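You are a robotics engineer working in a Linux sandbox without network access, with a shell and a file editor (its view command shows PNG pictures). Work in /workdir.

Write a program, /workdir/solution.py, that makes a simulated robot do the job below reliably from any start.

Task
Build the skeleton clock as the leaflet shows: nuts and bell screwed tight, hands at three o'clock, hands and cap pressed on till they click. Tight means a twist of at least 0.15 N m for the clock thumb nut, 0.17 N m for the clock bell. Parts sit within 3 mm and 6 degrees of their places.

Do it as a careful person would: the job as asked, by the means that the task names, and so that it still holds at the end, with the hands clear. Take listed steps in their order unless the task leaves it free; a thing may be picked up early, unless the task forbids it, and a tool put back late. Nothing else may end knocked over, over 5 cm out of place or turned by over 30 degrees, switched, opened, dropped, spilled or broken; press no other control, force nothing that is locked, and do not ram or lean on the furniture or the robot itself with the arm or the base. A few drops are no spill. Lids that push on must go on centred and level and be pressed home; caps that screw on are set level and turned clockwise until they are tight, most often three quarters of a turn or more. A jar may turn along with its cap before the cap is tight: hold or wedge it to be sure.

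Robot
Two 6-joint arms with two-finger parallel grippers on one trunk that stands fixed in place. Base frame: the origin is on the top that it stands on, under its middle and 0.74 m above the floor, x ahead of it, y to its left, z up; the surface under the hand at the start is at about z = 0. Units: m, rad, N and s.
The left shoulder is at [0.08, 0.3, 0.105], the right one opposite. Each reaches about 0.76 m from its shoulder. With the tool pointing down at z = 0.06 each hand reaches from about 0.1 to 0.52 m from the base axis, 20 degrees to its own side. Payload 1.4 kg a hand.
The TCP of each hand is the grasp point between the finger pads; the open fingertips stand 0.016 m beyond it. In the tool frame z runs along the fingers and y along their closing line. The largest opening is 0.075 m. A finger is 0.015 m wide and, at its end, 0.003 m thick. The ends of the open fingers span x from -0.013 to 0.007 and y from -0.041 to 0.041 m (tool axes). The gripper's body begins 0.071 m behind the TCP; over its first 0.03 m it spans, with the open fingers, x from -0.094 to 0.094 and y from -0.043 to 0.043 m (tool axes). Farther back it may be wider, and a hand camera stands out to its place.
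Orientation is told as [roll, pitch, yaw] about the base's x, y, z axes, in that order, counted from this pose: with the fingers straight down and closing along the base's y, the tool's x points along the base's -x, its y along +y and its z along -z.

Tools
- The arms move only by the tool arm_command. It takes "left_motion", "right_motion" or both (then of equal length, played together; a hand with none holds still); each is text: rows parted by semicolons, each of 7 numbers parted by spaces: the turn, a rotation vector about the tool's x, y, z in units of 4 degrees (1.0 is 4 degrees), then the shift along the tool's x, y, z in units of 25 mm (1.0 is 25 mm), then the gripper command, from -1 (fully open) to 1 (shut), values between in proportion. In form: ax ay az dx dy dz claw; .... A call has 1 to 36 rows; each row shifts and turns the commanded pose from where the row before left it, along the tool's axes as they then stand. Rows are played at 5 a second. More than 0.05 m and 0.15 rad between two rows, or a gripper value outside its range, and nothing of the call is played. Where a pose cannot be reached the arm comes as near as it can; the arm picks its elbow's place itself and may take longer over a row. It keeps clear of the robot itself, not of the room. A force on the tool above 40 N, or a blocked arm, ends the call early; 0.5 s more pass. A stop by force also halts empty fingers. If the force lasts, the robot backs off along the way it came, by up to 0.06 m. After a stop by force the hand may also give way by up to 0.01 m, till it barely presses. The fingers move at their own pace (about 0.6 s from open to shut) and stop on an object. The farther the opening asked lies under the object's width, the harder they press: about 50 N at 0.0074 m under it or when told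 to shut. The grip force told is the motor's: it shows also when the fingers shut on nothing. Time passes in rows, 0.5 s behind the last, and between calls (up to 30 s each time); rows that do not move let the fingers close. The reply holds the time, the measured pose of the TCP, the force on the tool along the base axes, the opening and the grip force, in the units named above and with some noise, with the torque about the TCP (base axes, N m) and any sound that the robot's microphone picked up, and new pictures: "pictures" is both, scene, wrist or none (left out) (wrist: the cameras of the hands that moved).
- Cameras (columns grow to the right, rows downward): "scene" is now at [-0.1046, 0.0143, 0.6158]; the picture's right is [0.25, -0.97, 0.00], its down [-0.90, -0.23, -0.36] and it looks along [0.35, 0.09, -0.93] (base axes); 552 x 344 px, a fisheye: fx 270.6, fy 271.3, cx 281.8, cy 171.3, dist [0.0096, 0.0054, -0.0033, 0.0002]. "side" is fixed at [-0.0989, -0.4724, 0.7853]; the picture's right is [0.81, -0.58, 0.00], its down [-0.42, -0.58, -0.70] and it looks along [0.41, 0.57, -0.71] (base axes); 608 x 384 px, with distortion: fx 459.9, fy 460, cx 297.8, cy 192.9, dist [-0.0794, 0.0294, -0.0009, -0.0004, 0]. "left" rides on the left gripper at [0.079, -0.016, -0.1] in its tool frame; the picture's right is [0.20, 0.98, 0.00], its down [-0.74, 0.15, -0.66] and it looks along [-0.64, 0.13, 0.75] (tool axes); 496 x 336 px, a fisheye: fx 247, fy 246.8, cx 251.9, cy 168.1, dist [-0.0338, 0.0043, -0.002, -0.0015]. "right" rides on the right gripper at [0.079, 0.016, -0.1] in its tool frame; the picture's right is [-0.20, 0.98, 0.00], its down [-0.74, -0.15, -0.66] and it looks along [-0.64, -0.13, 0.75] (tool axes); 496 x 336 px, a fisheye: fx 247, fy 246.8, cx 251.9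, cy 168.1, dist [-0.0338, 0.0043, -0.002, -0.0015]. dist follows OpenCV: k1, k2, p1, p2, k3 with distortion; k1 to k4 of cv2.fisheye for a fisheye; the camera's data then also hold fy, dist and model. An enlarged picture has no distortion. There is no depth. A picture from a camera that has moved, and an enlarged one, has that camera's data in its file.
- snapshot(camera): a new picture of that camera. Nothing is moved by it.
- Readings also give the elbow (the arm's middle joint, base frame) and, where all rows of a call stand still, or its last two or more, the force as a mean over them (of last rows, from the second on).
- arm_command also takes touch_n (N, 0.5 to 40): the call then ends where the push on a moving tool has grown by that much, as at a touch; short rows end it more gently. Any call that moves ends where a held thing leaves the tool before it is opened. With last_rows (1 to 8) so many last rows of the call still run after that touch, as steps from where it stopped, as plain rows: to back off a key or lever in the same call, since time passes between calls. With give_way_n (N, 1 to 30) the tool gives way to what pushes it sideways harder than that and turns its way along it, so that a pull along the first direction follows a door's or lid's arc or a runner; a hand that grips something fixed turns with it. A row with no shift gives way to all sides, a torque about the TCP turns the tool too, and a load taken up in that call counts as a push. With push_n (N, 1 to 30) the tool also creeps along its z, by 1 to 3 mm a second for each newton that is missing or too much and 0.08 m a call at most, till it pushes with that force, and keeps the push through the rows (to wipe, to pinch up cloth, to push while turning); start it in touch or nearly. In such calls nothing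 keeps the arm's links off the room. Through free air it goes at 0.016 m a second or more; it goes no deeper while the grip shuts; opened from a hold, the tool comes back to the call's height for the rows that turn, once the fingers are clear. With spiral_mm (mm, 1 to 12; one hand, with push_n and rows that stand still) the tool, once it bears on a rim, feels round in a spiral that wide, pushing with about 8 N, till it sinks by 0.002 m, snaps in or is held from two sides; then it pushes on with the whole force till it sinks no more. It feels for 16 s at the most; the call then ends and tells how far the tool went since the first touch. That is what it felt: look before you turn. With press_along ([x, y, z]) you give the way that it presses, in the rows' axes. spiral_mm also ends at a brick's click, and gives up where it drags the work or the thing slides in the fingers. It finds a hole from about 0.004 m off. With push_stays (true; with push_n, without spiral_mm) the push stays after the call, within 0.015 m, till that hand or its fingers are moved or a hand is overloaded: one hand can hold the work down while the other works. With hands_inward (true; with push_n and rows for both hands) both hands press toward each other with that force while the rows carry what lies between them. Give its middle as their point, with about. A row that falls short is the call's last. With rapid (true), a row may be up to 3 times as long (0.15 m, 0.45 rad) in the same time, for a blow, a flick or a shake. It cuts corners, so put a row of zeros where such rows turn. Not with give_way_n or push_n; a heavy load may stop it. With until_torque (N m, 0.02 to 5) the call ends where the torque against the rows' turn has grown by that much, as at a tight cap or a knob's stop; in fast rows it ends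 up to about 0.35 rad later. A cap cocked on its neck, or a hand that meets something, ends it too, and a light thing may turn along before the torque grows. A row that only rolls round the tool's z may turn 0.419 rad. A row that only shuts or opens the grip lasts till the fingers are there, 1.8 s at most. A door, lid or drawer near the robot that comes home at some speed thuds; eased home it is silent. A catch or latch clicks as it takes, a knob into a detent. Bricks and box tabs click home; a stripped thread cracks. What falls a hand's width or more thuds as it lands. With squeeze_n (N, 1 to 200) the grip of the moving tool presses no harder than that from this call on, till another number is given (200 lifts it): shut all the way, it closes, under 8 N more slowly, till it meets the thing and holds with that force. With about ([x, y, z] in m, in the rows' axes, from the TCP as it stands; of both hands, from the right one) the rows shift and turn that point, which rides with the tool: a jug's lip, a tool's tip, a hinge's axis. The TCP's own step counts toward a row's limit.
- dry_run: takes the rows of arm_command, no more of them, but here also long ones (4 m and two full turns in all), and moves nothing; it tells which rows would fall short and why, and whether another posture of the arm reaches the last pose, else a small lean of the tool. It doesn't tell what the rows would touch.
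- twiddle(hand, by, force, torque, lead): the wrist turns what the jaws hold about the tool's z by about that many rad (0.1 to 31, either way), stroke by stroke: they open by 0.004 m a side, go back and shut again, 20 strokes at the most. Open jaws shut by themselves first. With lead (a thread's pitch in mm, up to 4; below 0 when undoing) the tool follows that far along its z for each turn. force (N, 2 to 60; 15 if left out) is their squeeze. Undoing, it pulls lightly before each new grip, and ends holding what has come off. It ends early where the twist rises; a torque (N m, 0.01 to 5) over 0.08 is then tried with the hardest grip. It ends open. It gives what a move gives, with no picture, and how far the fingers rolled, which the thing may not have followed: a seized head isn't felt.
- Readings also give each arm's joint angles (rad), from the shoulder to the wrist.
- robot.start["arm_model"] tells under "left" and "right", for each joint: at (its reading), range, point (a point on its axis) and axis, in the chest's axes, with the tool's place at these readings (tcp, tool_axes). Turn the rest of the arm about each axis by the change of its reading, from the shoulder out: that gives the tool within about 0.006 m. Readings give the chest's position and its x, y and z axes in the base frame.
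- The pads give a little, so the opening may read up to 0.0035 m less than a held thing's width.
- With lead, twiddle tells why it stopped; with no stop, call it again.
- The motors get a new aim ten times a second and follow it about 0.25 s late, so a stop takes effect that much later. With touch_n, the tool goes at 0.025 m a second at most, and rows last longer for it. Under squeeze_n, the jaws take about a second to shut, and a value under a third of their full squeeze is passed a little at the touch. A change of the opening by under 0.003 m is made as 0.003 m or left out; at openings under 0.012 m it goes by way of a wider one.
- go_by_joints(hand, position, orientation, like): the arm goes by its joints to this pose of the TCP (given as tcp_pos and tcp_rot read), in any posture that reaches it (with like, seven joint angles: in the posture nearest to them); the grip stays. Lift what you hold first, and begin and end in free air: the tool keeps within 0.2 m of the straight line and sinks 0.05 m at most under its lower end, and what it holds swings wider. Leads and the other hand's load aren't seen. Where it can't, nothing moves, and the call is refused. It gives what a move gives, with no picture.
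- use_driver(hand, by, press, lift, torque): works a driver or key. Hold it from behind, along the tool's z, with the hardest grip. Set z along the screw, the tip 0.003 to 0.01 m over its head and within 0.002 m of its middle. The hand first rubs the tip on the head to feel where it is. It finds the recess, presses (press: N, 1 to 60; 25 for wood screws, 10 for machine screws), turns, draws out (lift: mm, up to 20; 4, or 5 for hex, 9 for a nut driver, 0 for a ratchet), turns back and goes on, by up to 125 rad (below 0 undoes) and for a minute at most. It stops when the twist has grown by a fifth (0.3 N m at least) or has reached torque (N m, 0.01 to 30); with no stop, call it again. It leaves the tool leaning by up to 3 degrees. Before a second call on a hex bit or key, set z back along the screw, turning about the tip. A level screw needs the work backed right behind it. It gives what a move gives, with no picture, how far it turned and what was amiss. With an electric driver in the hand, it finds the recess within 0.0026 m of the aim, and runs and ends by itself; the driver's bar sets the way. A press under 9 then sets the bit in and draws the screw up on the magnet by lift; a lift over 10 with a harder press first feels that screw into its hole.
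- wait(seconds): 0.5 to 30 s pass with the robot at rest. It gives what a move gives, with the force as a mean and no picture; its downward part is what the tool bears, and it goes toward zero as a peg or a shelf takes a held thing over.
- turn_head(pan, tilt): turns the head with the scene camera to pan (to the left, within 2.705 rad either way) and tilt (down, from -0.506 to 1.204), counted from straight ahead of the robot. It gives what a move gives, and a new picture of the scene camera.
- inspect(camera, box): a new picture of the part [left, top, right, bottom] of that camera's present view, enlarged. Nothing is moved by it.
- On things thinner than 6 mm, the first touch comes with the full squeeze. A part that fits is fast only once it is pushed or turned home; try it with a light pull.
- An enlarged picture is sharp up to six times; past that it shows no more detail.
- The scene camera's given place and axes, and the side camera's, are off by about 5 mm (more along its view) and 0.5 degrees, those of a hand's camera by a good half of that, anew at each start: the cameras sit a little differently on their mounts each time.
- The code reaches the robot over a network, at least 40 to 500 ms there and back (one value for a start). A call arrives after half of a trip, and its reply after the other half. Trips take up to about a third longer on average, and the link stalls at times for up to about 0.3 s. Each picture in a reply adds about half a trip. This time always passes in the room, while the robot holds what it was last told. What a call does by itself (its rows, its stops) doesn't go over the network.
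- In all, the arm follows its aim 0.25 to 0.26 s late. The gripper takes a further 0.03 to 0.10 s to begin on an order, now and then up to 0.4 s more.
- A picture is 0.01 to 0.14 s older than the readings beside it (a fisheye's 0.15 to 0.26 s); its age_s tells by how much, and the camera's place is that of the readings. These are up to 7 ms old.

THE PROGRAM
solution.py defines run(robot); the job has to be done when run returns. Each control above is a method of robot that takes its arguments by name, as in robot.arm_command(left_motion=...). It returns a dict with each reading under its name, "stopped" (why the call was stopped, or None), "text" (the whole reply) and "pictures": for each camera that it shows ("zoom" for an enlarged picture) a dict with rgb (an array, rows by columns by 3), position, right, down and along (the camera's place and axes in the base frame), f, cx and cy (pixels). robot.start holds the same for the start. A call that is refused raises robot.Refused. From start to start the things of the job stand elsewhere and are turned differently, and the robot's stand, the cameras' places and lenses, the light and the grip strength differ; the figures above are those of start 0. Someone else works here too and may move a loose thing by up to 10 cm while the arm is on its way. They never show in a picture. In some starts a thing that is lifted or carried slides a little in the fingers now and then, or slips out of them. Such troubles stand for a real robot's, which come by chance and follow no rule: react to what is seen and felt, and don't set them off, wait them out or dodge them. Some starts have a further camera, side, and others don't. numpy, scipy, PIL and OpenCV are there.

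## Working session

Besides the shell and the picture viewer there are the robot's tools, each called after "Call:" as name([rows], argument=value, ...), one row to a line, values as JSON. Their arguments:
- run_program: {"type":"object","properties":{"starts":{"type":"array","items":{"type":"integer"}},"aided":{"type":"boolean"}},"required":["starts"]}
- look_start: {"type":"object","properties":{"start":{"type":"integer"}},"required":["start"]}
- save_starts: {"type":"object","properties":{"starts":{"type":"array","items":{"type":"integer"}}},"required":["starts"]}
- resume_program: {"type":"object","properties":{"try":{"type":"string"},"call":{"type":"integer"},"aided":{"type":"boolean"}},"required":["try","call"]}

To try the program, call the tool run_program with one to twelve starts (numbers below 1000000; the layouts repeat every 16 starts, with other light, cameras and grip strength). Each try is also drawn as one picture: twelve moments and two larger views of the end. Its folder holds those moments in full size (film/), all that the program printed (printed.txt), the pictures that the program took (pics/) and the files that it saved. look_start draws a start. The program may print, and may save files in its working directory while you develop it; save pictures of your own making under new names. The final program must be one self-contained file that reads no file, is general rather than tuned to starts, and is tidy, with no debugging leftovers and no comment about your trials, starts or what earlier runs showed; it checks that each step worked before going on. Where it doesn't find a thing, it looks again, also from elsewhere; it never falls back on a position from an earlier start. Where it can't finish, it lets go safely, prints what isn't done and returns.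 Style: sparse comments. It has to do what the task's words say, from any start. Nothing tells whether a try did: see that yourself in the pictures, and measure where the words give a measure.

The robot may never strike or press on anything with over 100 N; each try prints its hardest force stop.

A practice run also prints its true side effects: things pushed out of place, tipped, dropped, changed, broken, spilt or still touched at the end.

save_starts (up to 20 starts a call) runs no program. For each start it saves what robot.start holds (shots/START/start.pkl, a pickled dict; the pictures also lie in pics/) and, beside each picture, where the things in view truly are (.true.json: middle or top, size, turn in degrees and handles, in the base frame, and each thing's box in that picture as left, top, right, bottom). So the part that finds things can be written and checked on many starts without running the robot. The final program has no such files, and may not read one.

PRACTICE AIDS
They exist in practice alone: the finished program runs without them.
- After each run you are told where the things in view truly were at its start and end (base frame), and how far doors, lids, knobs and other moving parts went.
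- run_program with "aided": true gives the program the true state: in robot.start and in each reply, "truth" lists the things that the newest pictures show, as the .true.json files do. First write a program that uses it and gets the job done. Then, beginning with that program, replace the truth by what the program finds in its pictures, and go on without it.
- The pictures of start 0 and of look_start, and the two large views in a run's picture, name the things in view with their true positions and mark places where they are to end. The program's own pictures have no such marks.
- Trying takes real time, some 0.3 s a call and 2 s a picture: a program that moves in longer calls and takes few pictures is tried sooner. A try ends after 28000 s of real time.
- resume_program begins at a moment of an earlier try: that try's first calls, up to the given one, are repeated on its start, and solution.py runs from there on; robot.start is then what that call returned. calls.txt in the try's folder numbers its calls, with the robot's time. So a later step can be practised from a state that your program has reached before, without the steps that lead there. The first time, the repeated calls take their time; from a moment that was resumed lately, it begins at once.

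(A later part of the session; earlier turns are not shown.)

```bash
cd /workdir; cat src/d_vision.py src/d_vision2.py src/e_arm.py
```

```text
# ---------------------------------------------------------------- vision

def colour_name(colours):
    """Names colours that are given relative to the bench's grey."""
    r, g, b = np.moveaxis(colours, -1, 0)
    light = r + g + b
    warm = (r - b > .14 * light) & (light > 1.)
    return np.select([b - r > .2 * light + .03, warm & (g - b > .38 * (r - b)), warm, light < 1.6, light < 5.5],
                     ['blue', 'brass', 'copper', 'black', 'steel'], 'glare')


class Picture:
    """An enlarged (pinhole) picture, the camera's pose and the things that may block its view."""

    def __init__(self, shot, camera, screens=()):
        self.image = cv2.GaussianBlur(shot['rgb'].astype(np.float32), (0, 0), .8)
        self.f, self.middle = shot['f'], np.array([shot['cx'], shot['cy']])
        self.size = np.array(self.image.shape[1::-1])
        self.camera, self.screens = camera, list(screens)
        self.maps, self.grey = {}, np.median(self.image[::8, ::8], (0, 1))

    def pixels(self, points):
        return self.middle + self.f * points[..., :2] / np.maximum(points[..., 2:], 1)

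    def edges_of(self, shape, M, screens=(), clip=True):
        """Points on the shape's visible edges, their pixels, the edges' normals there and their kinds."""
        eye = self.camera[:3, 3]
        rows = shape.outline(carry(inv(M), eye))
        view = inv(self.camera) @ M
        pixels = self.pixels(carry(view, rows[:, :3]))
        if clip:
            keep = self.inside(carry(M, rows[:, :3]), 4)
            for screen, place in self.screens + list(screens):
                back = inv(place)
                keep[keep] = ~screen.hides(carry(back @ M, rows[keep, :3]), carry(back, eye))
            rows, pixels = rows[keep], pixels[keep]
        along = self.pixels(carry(view, rows[:, :3] + .01 * rows[:, 3:6])) - pixels
        normals = along[:, ::-1] * (-1, 1) / (norm(along, axis=1)[:, None] + 1e-12)
        return rows[:, :3], pixels, normals, rows[:, 6] > 0

    def inside(self, points, margin=0):
        seen = carry(inv(self.camera), points)
        pixels = self.pixels(seen)
        return (seen[:, 2] > 30) & (pixels > margin).all(1) & (pixels < self.size - 1 - margin).all(1)

    def colours(self, points):
        pixels = self.pixels(carry(inv(self.camera), points)).astype(np.float32)
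        return cv2.remap(self.image, pixels[None], None, cv2.INTER_LINEAR, borderMode=cv2.BORDER_REPLICATE)[0]

    def shows(self, colour, points, radius):
        """Which points have some of that colour within radius of them."""
        mask = np.isin(colour_name(self.image[::4, ::4] / self.grey), (colour, 'glare'))
        away = cv2.distanceTransform(np.uint8(~mask), cv2.DIST_L2, 3)
        seen = carry(inv(self.camera), points)
        x, y = (self.pixels(seen).clip(0, self.size - 1) // 4).astype(int).T
        return self.inside(points) & (away[y, x] < radius * self.f / seen[:, 2] / 4)

    def edge_maps(self, shrink):
        """For eight directions, how much a shrunk copy looks like an edge of that direction near each pixel."""
        if shrink not in self.maps:
            small = cv2.resize(self.image, None, fx=1 / shrink, fy=1 / shrink, interpolation=cv2.INTER_AREA)
            gx, gy = (cv2.Sobel(small, -1, *k) for k in ((1, 0), (0, 1)))
            a, b = (gx * gx - gy * gy).sum(2), 2 * (gx * gy).sum(2)
            size = np.hypot(a, b) + 1e-6
            strength = np.clip(np.sqrt(size) / (.55 * cv2.blur(small.mean(2), (5, 5)) + 22) - .15, 0, 1)
            maps = [strength * np.maximum(a * np.cos(k) + b * np.sin(k), 0) ** 2 / size ** 2 for k in np.arange(8) * np.pi / 4]
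            maps = np.array([cv2.GaussianBlur(m.astype(np.float32), (0, 0), .7) for m in maps])
            maps -= .7 * cv2.GaussianBlur(maps.mean(0), (0, 0), 2)
            self.maps[shrink] = np.pad(maps, ((0, 0), (1, 1), (1, 1)))
        return self.maps[shrink]

    def scan(self, shape, stance, spots, step):
        """How well the shape's edges match when it is shifted from stance to each spot; step is their spacing."""
        scores = np.zeros(len(spots))
        view = inv(self.camera)
        distance = norm(spots.mean(0) - self.camera[:3, 3])
        cells = np.floor((spots[:, :2] - spots[:, :2].min(0)) / (.25 * distance)) @ (1, 1000)
        for cell in np.unique(cells):
            group = spots[cells == cell]
            M = at(*group.mean(0)) @ stance
            points, _, normals, _ = self.edges_of(shape, M, clip=False)
            if len(points) < 12:
                continue
            every = len(points) // 70 + 1
            bins = np.round(np.arctan2(normals[::every, 1], normals[::every, 0]) * 8 / np.pi).astype(int) % 8
            scale = self.f / carry(view, M[:3, 3])[2]
            shrink = 2 ** max(0., np.round(2 * np.log2(.55 * step * scale)) / 2)
            maps = self.edge_maps(shrink)
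            seen = carry(view @ stance, points[::every]).astype(np.float32) + (group @ view[:3, :3].T).astype(np.float32)[:, None]
            x, y = ((seen[..., k] / seen[..., 2] * float(self.f / shrink) + float((self.middle[k] + .5) / shrink + 1))
                    .clip(0, maps.shape[2 - k] - 1).astype(np.int32) for k in (0, 1))
            scores[cells == cell] = maps[bins, y, x].mean(1) * min(1, len(points) / (.7 * len(shape.edges)))
        return scores

    def snap(self, pixels, normals, printed, reach):
        """How far along each normal the nearest clear edge lies, and how clear it is."""
        steps = np.arange(-np.ceil(reach) - 3, np.ceil(reach) + 3.1, .5)
        spots = pixels[:, None] + normals[:, None] * steps[:, None]
        aside = normals[:, None, ::-1] * (-1.5, 1.5)
        strip = sum(cv2.remap(self.image, (spots + k * aside).astype(np.float32), None, cv2.INTER_LINEAR,
                              borderMode=cv2.BORDER_REPLICATE) for k in (-1, 0, 1)) / 3
        step = norm(strip[:, 7:-5] - strip[:, 5:-7], axis=2)
        line = (strip[:, 2:-10] + strip[:, 10:-2] - 2 * strip[:, 6:-6]).mean(2)
        strength = np.where(printed[:, None], line, step)
        clear = (strength / (.018 * strip[:, 6:-6].mean(2) + 1.6))[:, 1:-1]
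        steps = steps[7:-7]
        peak = (strength[:, 1:-1] >= strength[:, :-2]) & (strength[:, 1:-1] > strength[:, 2:])
        merit = np.where(peak, np.sqrt(abs(clear)) * np.exp(-(steps / reach) ** 2), 0) * (clear > .5)
        n, i = np.arange(len(pixels)), merit.argmax(1)
        a, b, c = strength[n, i], strength[n, i + 1], strength[n, i + 2]
        offset = steps[i] + .25 * np.clip((a - c) / np.minimum(a - 2 * b + c, -1e-6), -1, 1)
        return offset, np.clip(clear[n, i] - .5, 0, 1) * (merit[n, i] > 0)


class Fit:
    """A shape's pose as fitted to the edges in pictures. doubt is that of the guess: mm and rad, in its axes."""

    def __init__(self, shape, guess, pictures, doubt, reach=2., screens=(), start=None):
        M = guess if start is None else start
        prior = np.diag(np.array(doubt, float) ** -2)
        self.score, self.count, self.certainty = 0., 0, prior
        for share in (1, 1, .7, .5, .35, .2, .1, 0):
            found = [self.match(picture, shape, M, reach * share, screens) for picture in pictures]
            found = [f for f in found if f]
            if not found:
                break
            for _ in range(3):
                slopes, misses, clear, slack = map(np.concatenate, zip(*[self.misses(M, *f) for f in found]))
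                weights = clear / (1 + (misses / slack) ** 2) ** 2 / slack ** 2 * min(1, 150 / len(clear))
                self.certainty = slopes.T * weights @ slopes
                change = np.linalg.solve(self.certainty + prior,
                                         slopes.T @ (weights * misses) - prior @ twist(inv(guess) @ M))
                M = M @ pose(change[:3], change[3:])
            self.score, self.count = np.mean(clear * np.exp(-(misses / slack) ** 2)), len(clear)
        self.pose = M

    @staticmethod
    def match(picture, shape, M, reach, screens):
        points, pixels, normals, printed = picture.edges_of(shape, M, screens)
        if len(points) < 12:
            return None
        scale = picture.f / np.median(carry(inv(picture.camera) @ M, points)[:, 2])
        slack = np.hypot(.9, scale * np.hypot(.1, .6 * reach))
        offsets, clear = picture.snap(pixels, normals, printed, max(2 * slack / 1.2, 2))
        return picture, points, normals, (pixels * normals).sum(1) + offsets, clear, np.full(len(clear), slack)

    @staticmethod
    def misses(M, picture, points, normals, targets, clear, slack):
        view = inv(picture.camera) @ M
        seen = carry(view, points)
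        pull = np.c_[normals, -(normals * seen[:, :2]).sum(1) / seen[:, 2]] * picture.f / seen[:, 2:] @ view[:3, :3]
        return np.c_[pull, np.cross(points, pull)], targets - (picture.pixels(seen) * normals).sum(1), clear, slack


def grid(middle, span, step):
    x, y = np.meshgrid(*[np.arange(-k, k + step / 2, step) for k in np.broadcast_to(span, 2)])
    return np.c_[x.ravel() + middle[0], y.ravel() + middle[1], np.zeros(x.size)]


def best_places(picture, shape, stances, spots, step, count, spacing=8.):
    """The best matching poses of the shape, some way apart, among all stances at all spots."""
    scores = np.array([picture.scan(shape, stance, spots, step) for stance in stances])
    turns, places = np.array(stances)[:, :3, :3], []
    for _ in range(count):
        k, i = np.unravel_index(scores.argmax(), scores.shape)
        if scores[k, i] > 0:
            places.append((scores[k, i], at(*spots[i]) @ stances[k]))
        scores[np.ix_(norm(turns - turns[k], axis=(1, 2)) < .35, norm(spots - spots[i], axis=1) < spacing)] = 0
    return places


def twelve_ahead(picture, M):
    """The dial's pose, turned so that x points at its red numeral."""
    patch = grid((32, 0), 6, .75) + 8.1 * UP
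    ways = circle(90)
    r, g, b = picture.colours(np.vstack([carry(M @ at(0, 0, 0, way), patch) for way in ways])).T
    redness = (r - g) / (r + g + b + 60)
    redness = np.maximum(redness - np.median(redness) - .02, 0).reshape(len(ways), -1).mean(1)
    return M @ at(0, 0, 0, np.angle((redness ** 3 * np.exp(1j * ways)).sum()))


class Thing:
    """A part where it was seen, how well it matched there and from where it was seen."""

    def __init__(self, part, place, score=1., length=1e3, eye=None):
        self.part, self.place, self.score, self.weight = part, place, score, (score - .4) * length
        self.eye = self.middle + 200 * UP if eye is None else eye
        self.barred, self.cramped = [], 0

    @property
    def middle(self):
        return carry(self.place, UP * self.part.height / 2)

    def explains(self, other):
        """Whether the other is just a piece of this one."""
        if norm(self.middle - other.middle) > 160 or self.part is PLATE and other.part is ANCHOR:
            return False
        points = carry(self.place, np.vstack([self.part.skin, self.part.shape.edges[:, :3]])) - other.eye
        rays = [point - other.eye for point in (other.middle, carry(other.place, UP * other.part.height))]
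        return any(norm(np.cross(points, ray), axis=1).min() < 5 * norm(ray) for ray in rays)


def sightings(picture, part, middle, span, stances, floor=0.):
    """What looks like the part, in one of the stances, within span of middle."""
    step = float(np.clip(span / 20, 1.5, 2.5))
    spots = grid(middle, span, step) + floor * UP
    spots = spots[norm(spots[:, :2] - middle[:2], axis=1) <= span]
    spots = spots[picture.shows(part.colour, spots + UP * part.height / 2, part.height / 2 + 6)]
    found, most = [], 3 if len(stances) < 30 else 14
    for match, M in best_places(picture, part.rough, stances, spots, step, most, 14) if len(spots) else ():
        if match < .12:
            break
        tipped = tilt_of(M) > .01 or part is DIAL
        doubt = part.doubt(4, 6, .15 if tipped else .04)
        fit = Fit(part.rough, M, [picture], doubt, 2.5 if tipped else 2)
        if part is DIAL:
            fit = Fit(part.shape, twelve_ahead(picture, fit.pose), [picture], doubt, 1)
        points = part.shape.outline(carry(inv(fit.pose), picture.camera[:3, 3]))
        colour = colour_name(np.median(picture.colours(carry(fit.pose, part.patch)), 0) / picture.grey)
        low = carry(fit.pose, part.skin)[:, 2].min() - floor
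        score = fit.score - .25 * (colour not in (part.colour, 'glare')) - .02 * max(-5 - low, low - 15, 0)
        score -= .2 * (tipped and part in (NUT, CAP))
        if fit.count > max(.6 * len(points), .4 * len(part.shape.edges)) and score > .45:
            found.append(Thing(part, fit.pose, score, fit.count * part.shape.step, picture.camera[:3, 3]))
    return found


def sift(things):
    """The sightings that nothing better explains, best first."""
    kept = []
    for thing in sorted(things, key=lambda thing: -thing.weight):
        if not any(other.explains(thing) for other in kept):
            kept.append(thing)
    return kept


# ---------------------------------------------------------------- arms

def shot_pose(shot):
    return axes_pose(1000 * np.array(shot['position']), shot['right'], shot['down'], shot['along'])


def enlarge(robot, camera, lens, spot, radius):
    """An enlarged shot of a ball around spot, which is given in the fisheye camera's axes."""
    off = np.hypot(spot[0], spot[1]) + 1e-9
    angle = np.arctan2(off, spot[2])
    angle *= 1 + sum(k * angle ** (2 * i + 2) for i, k in enumerate(lens['dist']))
    middle = np.array([lens['cx'], lens['cy']]) + lens['f'] * angle * spot[:2] / off
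    size = np.array(lens['rgb'].shape[1::-1])
    half = int(np.clip(lens['f'] * np.arctan2(radius, norm(spot)), size[0] / 12, size[1] / 2))
    x, y = (int(k) for k in np.clip(middle, half, size - half))
    return robot.inspect(camera=camera, box=[x - half, y - half, x + half, y + half])['pictures']['zoom']


class Arm:
    """One arm with its hand camera. Poses are true ones: the readings, corrected by what the camera has shown."""
    JOINTS = [0, 1, 3, 4, 5, 6]
    DOUBT = np.r_[.015, .02, .03, .05, .05, .03, .005, .015, .02, .01, 3, 3, 3, .006, .006, .006]

    def __init__(self, robot, side):
        self.robot, self.side = robot, side
        start = robot.start
        model, chest = start['arm_model'][side], 1000 * np.array(start['chest position'])
        self.zero, self.limits, points, axes = (np.array(model[k])[self.JOINTS] for k in ('at', 'range', 'point', 'axis'))
        self.points, self.axes = 1000 * points + chest, axes / norm(axes, axis=1)[:, None]
        self.rest = axes_pose(1000 * np.array(model['tcp']) + chest, *model['tool_axes'])
        self.errors = np.zeros(len(self.DOUBT))
        self.claw, self.grey = -1., None
        self.take(start)
        self.aim = self.reading
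        self.lens = start['pictures'][side]
        self.mount = inv(self.reading) @ shot_pose(self.lens)

    def take(self, reply):
        def get(name):
            return np.array(reply[f'{self.side}_{name}'])

        roll, pitch, yaw = get('tcp_rot')
        self.reply, self.q, self.gap = reply, get('joint angles')[self.JOINTS], 1000 * float(get('finger_gap'))
        self.force = np.array(reply.get(f'{self.side}_mean force', get('contact_force')))
        self.torque = get('wrist_torque')
        self.note(at(*1000 * get('tcp_pos'), yaw) @ pose(turn=(0, pitch, 0)) @ pose(turn=(roll, 0, 0)) @ DOWN)
        return reply

    def note(self, reading):
        self.reading = reading
        self.q = self.solve(reading, self.q, true=False, margin=-.1)[0]

    def chain(self, q):
        M, points, axes = np.eye(4), np.zeros((6, 3)), np.zeros((6, 3))
        for i, angle in enumerate(q - self.zero):
            points[i], axes[i] = M[:3, :3] @ self.points[i] + M[:3, 3], M[:3, :3] @ self.axes[i]
            joint = pose(turn=self.axes[i] * angle)
            joint[:3, 3] = self.points[i] - joint[:3, :3] @ self.points[i]
            M = M @ joint
        return M @ self.rest, points, axes

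    def true_chain(self, q):
        """The chain with the joints' offsets and their sag under the hand's weight."""
        M, points, axes = self.chain(q)
        lever = (M[:3, 3] + 3 * points[5]) / 4 - points[1:5]
        load = (axes[1:5, 1] * lever[:, 0] - axes[1:5, 0] * lever[:, 1]) / 300
        return self.chain(q + self.errors[:6] + np.r_[0, self.errors[6:10] * load, 0])

    def solve(self, goal, q=None, true=True, margin=.04, stiff=200.):
        """The joint readings that come nearest to goal and the miss; stiff weighs a radian in mm."""
        low, high = self.limits[:, 0] + margin, self.limits[:, 1] - margin
        if q is None:
            bearing = self.bearing(goal[:3, 3])
            heading = np.arctan2(-goal[0, 1], goal[1, 1])
            q = np.array([-bearing, .4, 1.3, 1.2, np.pi / 2, wrap(heading - bearing)])
        q = np.clip(q, low, high)
        for _ in range(30):
            M, points, axes = self.true_chain(q) if true else self.chain(q)
            miss = np.r_[goal[:3, 3] - M[:3, 3], stiff * turn_of(goal @ inv(M))]
            slopes = np.vstack([np.cross(axes, M[:3, 3] - points).T, stiff * axes.T])
            pull = slopes.T @ miss
            slopes[:, (q <= low) & (pull < 0) | (q >= high) & (pull > 0)] = 0
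            change = np.linalg.solve(slopes.T @ slopes + 4 * np.eye(6), slopes.T @ miss)
            q = np.clip(q + change / max(1, abs(change).max() / .4), low, high)
            if abs(change).max() < 5e-5:
                break
        return q, norm(miss)

    def bearing(self, point):
        return np.arctan2(point[1] - self.points[0, 1], point[0] - self.points[0, 0])

    def radius(self, point):
        return norm(np.asarray(point)[:2] - self.points[0, :2])

    @property
    def tool(self):
        return self.true_chain(self.q)[0]

    @property
    def eye(self):
        """The camera's pose in tool axes."""
        return self.mount @ pose(self.errors[10:13], self.errors[13:])

    def look(self, point, radius, screens=()):
        spot = carry(inv(self.tool @ self.eye), point)
        shot = enlarge(self.robot, self.side, self.lens, spot, radius)
        self.note(shot_pose(shot) @ inv(self.mount))
        tool = self.tool
        picture = Picture(shot, tool @ self.eye, [(Gripper(self.gap), tool), *screens])
        if self.grey is not None:
            picture.grey = self.grey
        return picture

    def row(self, step=np.eye(4)):
        return ' '.join(f'{k:.4f}' for k in np.r_[turn_of(step) / deg(4), step[:3, 3] / 25, self.claw])

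    def send(self, rows, **options):
        """Plays the rows; gives the reason if they were stopped."""
        for i in range(0, len(rows), 36):
            motion = {f'{self.side}_motion': '; '.join(rows[i:i + 36])}
            reply = self.take(self.robot.arm_command(**motion, **options))
            stopped = reply['stopped'] or 'out of reach' in reply['text'] and 'a pose is out of reach'
            if stopped:
                self.aim = self.reading
                return stopped
        return None

    def rows(self, poses, pace, swing=.13):
        steps = [inv(A) @ B for A, B in zip(poses, poses[1:])]
        costs = np.cumsum([0] + [max(norm(s[:3, 3]) / pace, norm(turn_of(s)) / swing, 1e-6) for s in steps])
        rows, last = [], poses[0]
        for cost in np.linspace(0, costs[-1], int(np.ceil(costs[-1])) + 1)[1:]:
            i = min(np.searchsorted(costs, cost), len(steps)) - 1
            share = (cost - costs[i]) / (costs[i + 1] - costs[i])
            now = poses[i] @ pose(share * steps[i][:3, 3], share * turn_of(steps[i]))
            rows.append(self.row(inv(last) @ now))
            last = now
        return rows

    def follow(self, *legs, pace=40., fine=True, **options):
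        """Goes through each leg's joint readings; a fine move keeps the motors' aim as far ahead as it now is."""
        first = last = self.reading if fine else self.aim
        rows = []
        for leg in filter(len, legs):
            poses = [last] + [self.chain(q)[0] for q in leg]
            rows += self.rows(poses, pace) + [self.row()]
            last = poses[-1]
        self.aim = self.aim @ inv(first) @ last
        return self.send(rows, **options)

    def move(self, *goals, **options):
        """Straight on through the goals."""
        path = [self.q]
        for goal in goals:
            q, miss = self.solve(goal, path[-1], margin=.005)
            if miss > 2:
                raise Trouble('a pose is out of reach')
            path.append(q)
        return self.follow(path[1:], **options)

    def settle(self, goal, within=.7, tries=3):
        for _ in range(tries):
            miss = twist(inv(self.tool) @ goal)
            if norm(miss[:3]) < within and norm(miss[3:]) < within / 100:
                break
            self.move(goal, pace=15)

    def feel(self, goal, force=8., within=1.2):
        """Goes slowly to goal, unless something is in the way; gives the way that is left."""
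        way = goal[:3, 3] - self.tool[:3, 3]
        left, stalls = norm(way), 0
        way = way / left
        while left > within and stalls < 2:
            stopped = self.move(goal, pace=5, touch_n=force)
            before, left = left, (goal[:3, 3] - self.tool[:3, 3]) @ way
            stalls += (1 + bool(stopped)) * (left > before - .8)
        return left

    def relax(self):
        """Takes the strain out of the arm."""
        step, self.aim = inv(self.aim) @ self.reading, self.reading
        if norm(step[:3, 3]) > 1.5:
            self.send([self.row(step)])

    def column(self, start, q, height):
        """Joint readings on the way straight up from start, leaning only where the arm has to."""
        path = [q]
        rise = height - carry(start, (0, 0, TIP))[2]
        for by in np.linspace(0, rise, int(max(rise, 0) / 15) + 2)[1:] if rise > 1 else ():
            path.append(self.solve(raised(start, by), path[-1], stiff=15.)[0])
        return path

    def route(self, goal, rise, drop, tuck=None):
        """Up till the fingertips are at rise, across (if asked, drawn in to the radius tuck) and down from drop."""
        up, down = self.column(self.tool, self.q, rise), self.column(goal, self.solve(goal)[0], drop)[::-1]
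        stops = [up[-1], down[0]]
        if tuck:
            inward = -np.sign(self.points[0, 1])
            ways = [inward * min(inward * self.bearing(self.chain(q)[0][:3, 3]), 1.2) for q in stops]
            stops[1:1] = [self.solve(self.posture(way, tuck, max(rise, drop)), stiff=15.)[0] for way in ways]
        across = [q for a, b in zip(stops, stops[1:]) for q in np.linspace(a, b, int(abs(a - b).max() / .05) + 2)[1:]]
        return up[1:], across, down[1:]

    def elbow_room(self, q, cloud=np.zeros((0, 3))):
        """How far the hand keeps from the robot's body, and the wrist from the head's mast and the cloud."""
        tool, points, axes = self.chain(q)
        foot = points[0] * (1, 1, 0)
        rods = ((foot, foot + 110 * UP, 48), (points[1], points[2], 16), (60 * UP, (-130, 0, 480), 18), (20 * UP, 21 * UP, 51))
        lines = np.vstack([np.linspace(a, b, 20) for a, b, _ in rods])
        hand = Gripper(60).distance(carry(inv(tool), lines)) - np.repeat([rod[2] for rod in rods], 20)
        wrist = np.array([points[3], points[4], points[4] + 60 * axes[4]])
        return min(hand.min(), cdist(wrist, lines[40:60]).min() - 78, cdist(wrist, cloud[cloud[:, 2] > 60]).min(initial=99) - 42)

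    def allows(self, path):
        """Whether the robot would follow these joint readings; near its own body it is asked."""
        if min(map(self.elbow_room, path)) > 25:
            return True
        poses = [self.aim] + [self.chain(q)[0] for q in path[::-(len(path) // 30 + 1)][::-1]]
        rows = '; '.join(self.row(inv(A) @ B) for A, B in zip(poses, poses[1:]))
        return 'every row is in reach' in self.robot.dry_run(**{f'{self.side}_motion': rows})['text']

    def posture(self, bearing, radius, height):
        return tool_at(carry(at(*self.points[0, :2], height, bearing), (radius, 0, 0)), bearing)

    def ease(self, cloud, *goals):
        """How comfortably the arm goes through the goals; below zero, it can't."""
        q, ease = None, 1.
        for goal in goals:
            if goal[2, 2] > -.4 or self.radius(goal[:3, 3]) > 740:
                return -1.
            q, miss = self.solve(goal, q, margin=.07)
            if miss > .3:
                return -1.
            slack = np.minimum(q - self.limits[:, 0], self.limits[:, 1] - q).min()
            ease = min(ease, slack / .3, self.elbow_room(q, cloud) / 25, 2 - 1.8 * abs(q[4] - np.pi / 2))
        return ease

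    def open(self, gap):
        self.claw = float(np.clip(1 - gap / 37.5, -1, 1))
        return self.send([self.row()] * 2)

    def shut(self, squeeze=200):
        self.claw = 1.
        return self.send([self.row()] * 3, squeeze_n=squeeze)

    def see_fingers(self):
        """Finds the middle between the open fingertips in the camera's axes."""
        picture = self.look(carry(self.tool, (6, 0, 5)), 50)
        picture.camera, picture.screens = self.eye, []
        fits = [Fit(fingers_shape(self.gap), np.eye(4), [picture], (4, 4, 4, .005, .005, .005), 2, start=at(0, y, z))
                for y in (-3, 0, 3) for z in (-4, 0, 4)]
        best = max(fits, key=lambda fit: fit.score)
        self.fingertips = carry(inv(self.eye) @ best.pose, (0, 0, TIP))
        return best.score

    def adjust(self, sights, place):
        """Fits the arm's errors and the level thing's place to sights: joint readings and the thing's pose in the camera."""
        def misses(x):
            self.errors = x[4:] * self.DOUBT
            thing = place @ at(x[0], x[1], x[2], x[3] / 100)
            rows = [x[4:], x[:4] / (8, 8, .5, 3)]
            for q, seen in sights:
                tool = self.true_chain(q)[0]
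                rows.append(twist(inv(tool) @ thing @ inv(seen) @ inv(self.eye)) / (.6, .6, .6, .003, .003, .003))
            rows.append((carry(self.eye, self.fingertips) - (0, 0, TIP)) / .25)
            return np.concatenate(rows)

        x = least_squares(misses, np.r_[np.zeros(4), self.errors / self.DOUBT], loss='soft_l1', f_scale=3, max_nfev=25).x
        self.spread = np.sqrt(np.mean(misses(x)[len(x):] ** 2))
        return place @ at(x[0], x[1], x[2], x[3] / 100)
```

```bash
cd /workdir; cat src/f_bench.py; cat solution.py dbg.py
```

```text
# ---------------------------------------------------------------- the bench

SHEET = np.array([(.56 * z, y, z) for z in range(0, 270, 12) for y in range(-216, 217, 12)], float)


def neighbours():
    """The other kits on the bench and their leaflets, as they stand round the clock's base."""
    kits = Shape().block(-115, 40, 445, 520, 0, 55).block(-105, -15, -500, -420, 0, 45).block(-130, 0, -590, -510, 0, 130)
    sheets = [carry(M, SHEET) for M in (at(5, -669), at(365, -600, 0, np.pi), at(235, 795))]
    return np.vstack([kits.skin(), *sheets]) - DECK * UP


class Bench:
    """What is known to stand on the bench, and moves that keep clear of it."""

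    def __init__(self, robot):
        self.robot = robot
        self.left, self.right = Arm(robot, 'left'), Arm(robot, 'right')
        self.clock, self.base, self.leaflet = base_shape(), None, None
        self.things, self.kits = [], neighbours()

    def cloud(self, arm, but=None):
        """Points on everything that the arm's hand must not touch."""
        other = self.right if arm is self.left else self.left
        body = Shape().rod(48, 0, 50).rod(105, 130, 450, *other.tool[:2, 3])
        body.rod(40, 0, 60, *arm.points[0, :2]).rod(45, 0, 140, *other.points[0, :2])
        things = [carry(thing.place, thing.part.skin) for thing in self.things if thing is not but and thing.score > .55]
        kits = carry(self.base, self.kits)
        if but is not None and but.cramped:
            kits = kits[norm(kits - but.middle, axis=1) > but.part.radius + 30 * but.cramped]
        return np.vstack([body.skin(), carry(self.leaflet, SHEET), carry(self.base, self.clock.skin()), kits, *things])

    @staticmethod
    def room(tool, gap, cloud, load=None):
        """How far the hand, and a load given as points in tool axes, keep from the cloud and the top."""
        gripper = Gripper(gap)
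        near = carry(inv(tool), cloud)
        near = near[(abs(near - (0, 0, -100)) < (130, 130, 180)).all(1)]
        room = min(gripper.distance(near).min(initial=50), gripper.lowest(tool))
        return room if load is None else min(room, cKDTree(load).query(near, distance_upper_bound=50)[0].min(initial=50))

    def go(self, arm, goal, load=None, but=None, then=()):
        """Takes the hand to goal by the first way that has room enough; then are poses that have to follow."""
        cloud, ways = self.cloud(arm, but), []
        hang = 0 if load is None else max(carry(goal, UP * TIP)[2] - carry(goal, load)[:, 2].min(), 0)
        onward = [arm.solve(M)[0] for M in then]
        for rise, drop, tuck in ((75, 75, None), (130, 130, None), (135, 135, 300), (130, 75, 280), (75, 130, 280),
                                 (150, 150, 200), (75, 75, 260), (130, 0, 240), (0, 130, 240), (0, 0, None)):
            legs = arm.route(goal, rise + hang, drop + hang, tuck)
            path = [arm.q, *sum(legs, [])]
            rooms = [min(self.room(arm.true_chain(q)[0], arm.gap, cloud, load), arm.elbow_room(q, cloud) + 10) for q in path]
            steps = np.arange(len(rooms))
            want = np.minimum(np.minimum(rooms[0] + 2 * steps, rooms[-1] + 2 * steps[::-1]) - 3, 15)
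            lack = (want - rooms).max()
            if lack <= 0 and arm.allows(path + onward):
                break
            if 0 < lack < 12:
                ways.append((lack, legs, path))
        else:
            legs = next((legs for _, legs, path in sorted(ways, key=lambda way: way[0]) if arm.allows(path + onward)), None)
            if legs is None:
                raise Trouble('there is no clear way')
        stopped = arm.follow(*legs, fine=False)
        if stopped:
            print('   STOP', (rise, drop, tuck), round(lack, 1), 'q', arm.q.round(2), 'elbow', arm.elbow_room(arm.q).round(), 'tip', carry(arm.tool, TIP * UP).round(), 'goal', arm.solve(goal)[0].round(2), 'least', round(min(map(arm.elbow_room, path))), [arm.reply[arm.side + '_elbow']])  #DBG
            raise Trouble(stopped)

    def goes(self, *args, **options):
        try:
            self.go(*args, **options)
        except Trouble as trouble:
            print('   no go:', trouble)  #DBG
            return False
        return True

    def use(self, arm):
        """Parks the other arm."""
        other, bearing = (self.right, .1) if arm is self.left else (self.left, .9)
        goal = other.posture(bearing, 190, 165)
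        if apart(other.tool, goal) > 30:
            self.go(other, goal)

    def viewpoints(self, arm, point):
        """Poses from which point is seen from well above and clear of the fingers, each from another side."""
        cloud = self.cloud(arm)
        for turn in (0, .8, -.8, 1.5, -1.5):
            for aside, (height, lean) in product((0, .45, -.45), ((140, .1), (140, .25), (130, .45), (105, -.05), (75, -.35))):
                tool = tool_at((0, 0, height), arm.bearing(point) + turn, lean)
                camera = tool @ arm.eye
                ray = camera[:3, :3] @ (aside, -.36, 1)
                goal = at(*(point - camera[:3, 3] - ray * (point[2] - camera[2, 3]) / ray[2])[:2]) @ tool
                if arm.radius(goal[:3, 3]) > 160 and self.room(goal, arm.gap, cloud) > 20 and arm.ease(cloud, goal) > .2:
                    yield goal
                    break

    def view(self, arm, point, radius, skip=0):
        for goal in islice(self.viewpoints(arm, point), skip, None):
            if self.goes(arm, goal):
                return arm.look(point, radius)
        return None

    def overlook(self):
        """Finds the base, the leaflet and the front plate with the head's camera."""
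        lens = self.robot.turn_head(pan=.2, tilt=.85)['pictures']['scene']

        def find(shape, middle, span, z, radius, step, turn):
            shot = enlarge(self.robot, 'scene', lens, carry(inv(shot_pose(lens)), middle), radius)
            picture = Picture(shot, shot_pose(shot))
            stances = [at(0, 0, z, yaw) for yaw in np.arange(-turn, turn + .01, .07)]
            places = best_places(picture, shape, stances, grid(middle, span, step), step, 4, 2.5 * step)
            fits = [Fit(shape, M, [picture], (10, 10, 3, .003, .003, .05), step) for _, M in places]
            return max(fits, key=lambda fit: fit.score)

        base = find(self.clock, (320, 150, 25), (90, 170), DECK, 260, 5, .42)
        leaflet = find(leaflet_shape(), carry(base.pose, (250, 0, 100)), (70, 160), 0, 330, 8, .14)
        plate = find(PLATE.shape, carry(base.pose, (90, -180, 0)), (100, 100), 12, 220, 5, .42)
        self.base, self.leaflet = level(base.pose, DECK), level(leaflet.pose, 0)
        self.things.append(Thing(PLATE, level(plate.pose, 12), plate.score))
        return base.score, leaflet.score, plate.score

    def calibrate(self, arm, shape, place):
        """Learns the arm's errors from views of a big level thing; gives that thing's place."""
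        self.use(arm)
        if arm.see_fingers() < .4:
            print(f'The {arm.side} fingertips are hard to see.')
        sights, cloud = [], self.cloud(arm)
        for x, y, turn, lean in ((0, 0, 0, .1), (0, 0, 1.1, 0), (-10, 20, -1.6, 0), (30, 0, -.8, .45), (-40, 0, .6, -.25),
                                 (-10, 40, -.9, -.1), (50, 10, .7, .3), (0, -40, 1.5, .1), (-30, -20, -.3, .3)):
            heading = arm.bearing(place[:3, 3])
            goal = tool_at(carry(at(*place[:2, 3], 140, heading), (x, y, 0)), heading + turn, lean)
            goal = arm.true_chain(arm.solve(goal, stiff=15., margin=.08)[0])[0]
            if self.room(goal, arm.gap, cloud) < 18 or arm.ease(cloud, goal) < 0 or not self.goes(arm, goal):
                continue
            picture = arm.look(carry(place, (10, 0, 0)), 135)
            starts = [place]
            if len(sights) < 3:
                spots = grid(place[:2, 3], 45, 3)
                stances = [at(0, 0, place[2, 3] + z, yaw_of(place) + a) for a in (-.06, 0, .06) for z in (-10, 0, 10)]
                starts += [M for _, M in best_places(picture, shape, stances, spots, 3, 3)]
            loose = (15, 15, 15, .08, .08, .08)
            fit = max((Fit(shape, M, [picture], loose, 5) for M in starts), key=lambda fit: fit.score)
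            fit = Fit(shape, fit.pose, [picture], loose, 1)
            if fit.score > .5:
                sights.append((arm.q, inv(picture.camera) @ fit.pose))
                place = arm.adjust(sights, place)
        if len(sights) < 4:
            raise Trouble(f'the {arm.side} camera does not make out the kit')
        return place

    def cells(self, arm):
        """The spots round the base that are this arm's to search, ring by ring."""
        spots = []
        for ring, radius in enumerate(range(125, 680, 103)):
            for bearing in np.linspace(-2.2, 2.2, int(4.4 * radius / 115) + 2)[::(-1) ** ring]:
                spot = carry(at(*arm.points[0, :2], 15, bearing), (radius, 0, 0))
                u, v, _ = carry(inv(self.base), spot)
                behind, aside, _ = carry(inv(self.leaflet), spot)
                taken = abs(v) < 40 and -40 < u < 130 or behind > 20 and abs(aside) < 190 or v < -430 or v > 440 and -90 < u < 20
                mine = (spot[1] > 10) == (arm is self.left)
                if mine and not taken and np.hypot(u, v) < 500 and -30 < spot[0] < 700 and norm(spot[:2]) > 50:
                    spots.append(spot)
        return spots

    def tiles(self, arm, spots, skip=0):
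        self.use(arm)
        for spot in spots:
            picture = self.view(arm, spot, 105, skip)
            if picture:
                yield spot, picture

    def notice(self, tiles, parts, tipped=False, span=90):
        """Adds what the tiles show of these parts to the known things."""
        for part in parts:
            stances = part.stances(tipped)
            for spot, picture in tiles:
                for thing in sightings(picture, part, spot, span, stances):
                    u, v, _ = carry(inv(self.base), thing.middle)
                    behind, aside, up = carry(inv(self.leaflet), thing.middle)
                    if not (-92 < u < 168 and abs(v) < 84 or behind > .56 * up - 4 and abs(aside) < 225):
                        self.things.append(thing)
        self.things = sift(self.things)

    def loose(self, part, least=0.):
        return sorted((thing for thing in self.things if thing.part is part and thing.score > least), key=lambda thing: -thing.score)

    def survey(self):
        """Calibrates both arms and looks over the whole bench."""
        self.overlook()
        plate, before = self.things[0], self.base
        self.base = self.calibrate(self.left, self.clock, before)
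        self.leaflet, plate.place = (self.base @ inv(before) @ M for M in (self.leaflet, plate.place))
        pictures = list(filter(None, (self.view(self.left, carry(self.leaflet, (15, y, 25)), 130) for y in (190, -190))))
        fit = max((Fit(leaflet_shape(), self.leaflet, pictures, (12, 12, 1, .01, .02, .04), 4, start=self.leaflet @ at(*spot))
                   for spot in grid((0, 0), 10, 10)), key=lambda fit: fit.score)
        if fit.score > .6:
            self.leaflet = level(fit.pose, 0)
        picture = self.view(self.left, plate.middle, 140)
        if picture:
            plate.place = level(Fit(PLATE.shape, plate.place, [picture], (10, 10, 3, .01, .01, .05), 5).pose)
        tiles = []
        for arm in self.left, self.right:
            if arm is self.right:
                self.calibrate(arm, PLATE.shape, plate.place)
            seen = list(self.tiles(arm, self.cells(arm)))
            arm.grey = np.median([picture.grey for _, picture in seen], 0)
            for _, picture in seen:
                picture.grey = arm.grey
            self.notice(seen, LOOSE)
            tiles += seen
        self.notice(tiles, [part for part in LOOSE if len(self.loose(part, .62)) < part.count], tipped=True)


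import sys; sys.path.insert(0,'/workdir')
import dev,dbg,traceback,contextlib
def run(robot):
    S=dev.load();R=dbg.install(S,robot)
    with open('out.txt','w',1) as fh, contextlib.redirect_stdout(fh):
      try:
        b=S.Builder(R);b.survey();dbg.things(b);dbg.save(b,'00')
        for i,(part,seat,rise) in enumerate(S.steps()):
            b.fit(part,seat,rise);dbg.save(b,'%02d'%(i+1))
      except Exception: traceback.print_exc(file=fh)
      finally: dbg.finish()
"""dev-only helpers that the #DBG lines call"""
import dev,pickle,numpy as np,cv2,time,os,harness as H,traceback
class D: n=0;robot=None;quiet=False;log=[]
def install(S,robot):
    D.robot=R=H.Rec(robot,False);H.patch(S)
    def tw(M): return S.twist(M)*[1,1,1,57.3,57.3,57.3]
    def f(v,k=1): return '['+' '.join('%.*f'%(k,x) for x in v)+']'
    def dbg(name,p,part,fit,guess,shape=None,screens=()):
        sh=shape or part.shape;fn='%04d_%s'%(R.n,name)
        print('  ',fn,part.name[:6] if part else '','%.2f/%d'%(fit.score,fit.count),f(tw(S.inv(guess)@fit.pose)),'tilt%.0f'%np.degrees(S.tilt_of(fit.pose)))
        cv2.imwrite(fn+'.jpg',dev.draw(p,[(sh,fit.pose,screens)])[...,::-1],[1,80])
        D.log.append(dict(n=R.n,name=name,part=part and part.name,pose=fit.pose,guess=guess,camera=p.camera,f=p.f,cx=p.middle[0],cy=p.middle[1],png=cv2.imencode('.png',p.shot['rgb'])[1],grey=p.grey,gap=getattr(p.screens[0][0],'half',0)*2 if p.screens else 0,tool=p.screens[0][1] if p.screens else None,score=fit.score))
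    def st(A,tag=''): print('  ',R.n,tag,'tip',f(S.carry(A.tool,(0,0,16))),'lag',f(tw(S.inv(A.reading)@A.aim)[:3]),'F',f(A.force),'M',f(A.torque,2),'gap %.1f'%A.gap,(A.reply['stopped'] or '')[:40])
    S.dbg,S.st,S.tw,S.ff=dbg,st,tw,f
    return R
def save(b,name):
    S=dev.sys.modules['S'];parts=S.LOOSE+[S.PLATE]
    class P(pickle.Pickler):
        def persistent_id(s,o):
            if o is D.robot: return 'robot'
            if isinstance(o,S.Part): return o.name
    with open(f'ck_{name}_{D.robot.n}.pkl','wb') as fh: P(fh).dump(b)
    print('== checkpoint',name,D.robot.n,'t=%.0f cpu=%.0f'%(b.left.reply['t'],time.process_time()),flush=True)
def load(path,robot=None):
    S=dev.sys.modules['S'];parts={p.name:p for p in S.LOOSE+[S.PLATE]}
    class U(pickle.Unpickler):
        def persistent_load(s,k): return D.robot if k=='robot' else parts[k]
    b=U(open(path,'rb')).load()
    if D.robot is not None: D.robot.n=int(path.split('_')[-1][:-4])
    return b
def things(b):
    S=dev.sys.modules['S']
    print(' '.join('%s%.2f(%d,%d%s)'%(t.part.name[:3],t.score,*t.middle[:2],',%d°'%np.degrees(S.tilt_of(t.place)) if S.tilt_of(t.place)>.07 else '') for t in sorted(b.things,key=lambda t:t.part.name) if t.score>.55))
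def finish(): pickle.dump(D.log,open('fits.pkl','wb'))
```

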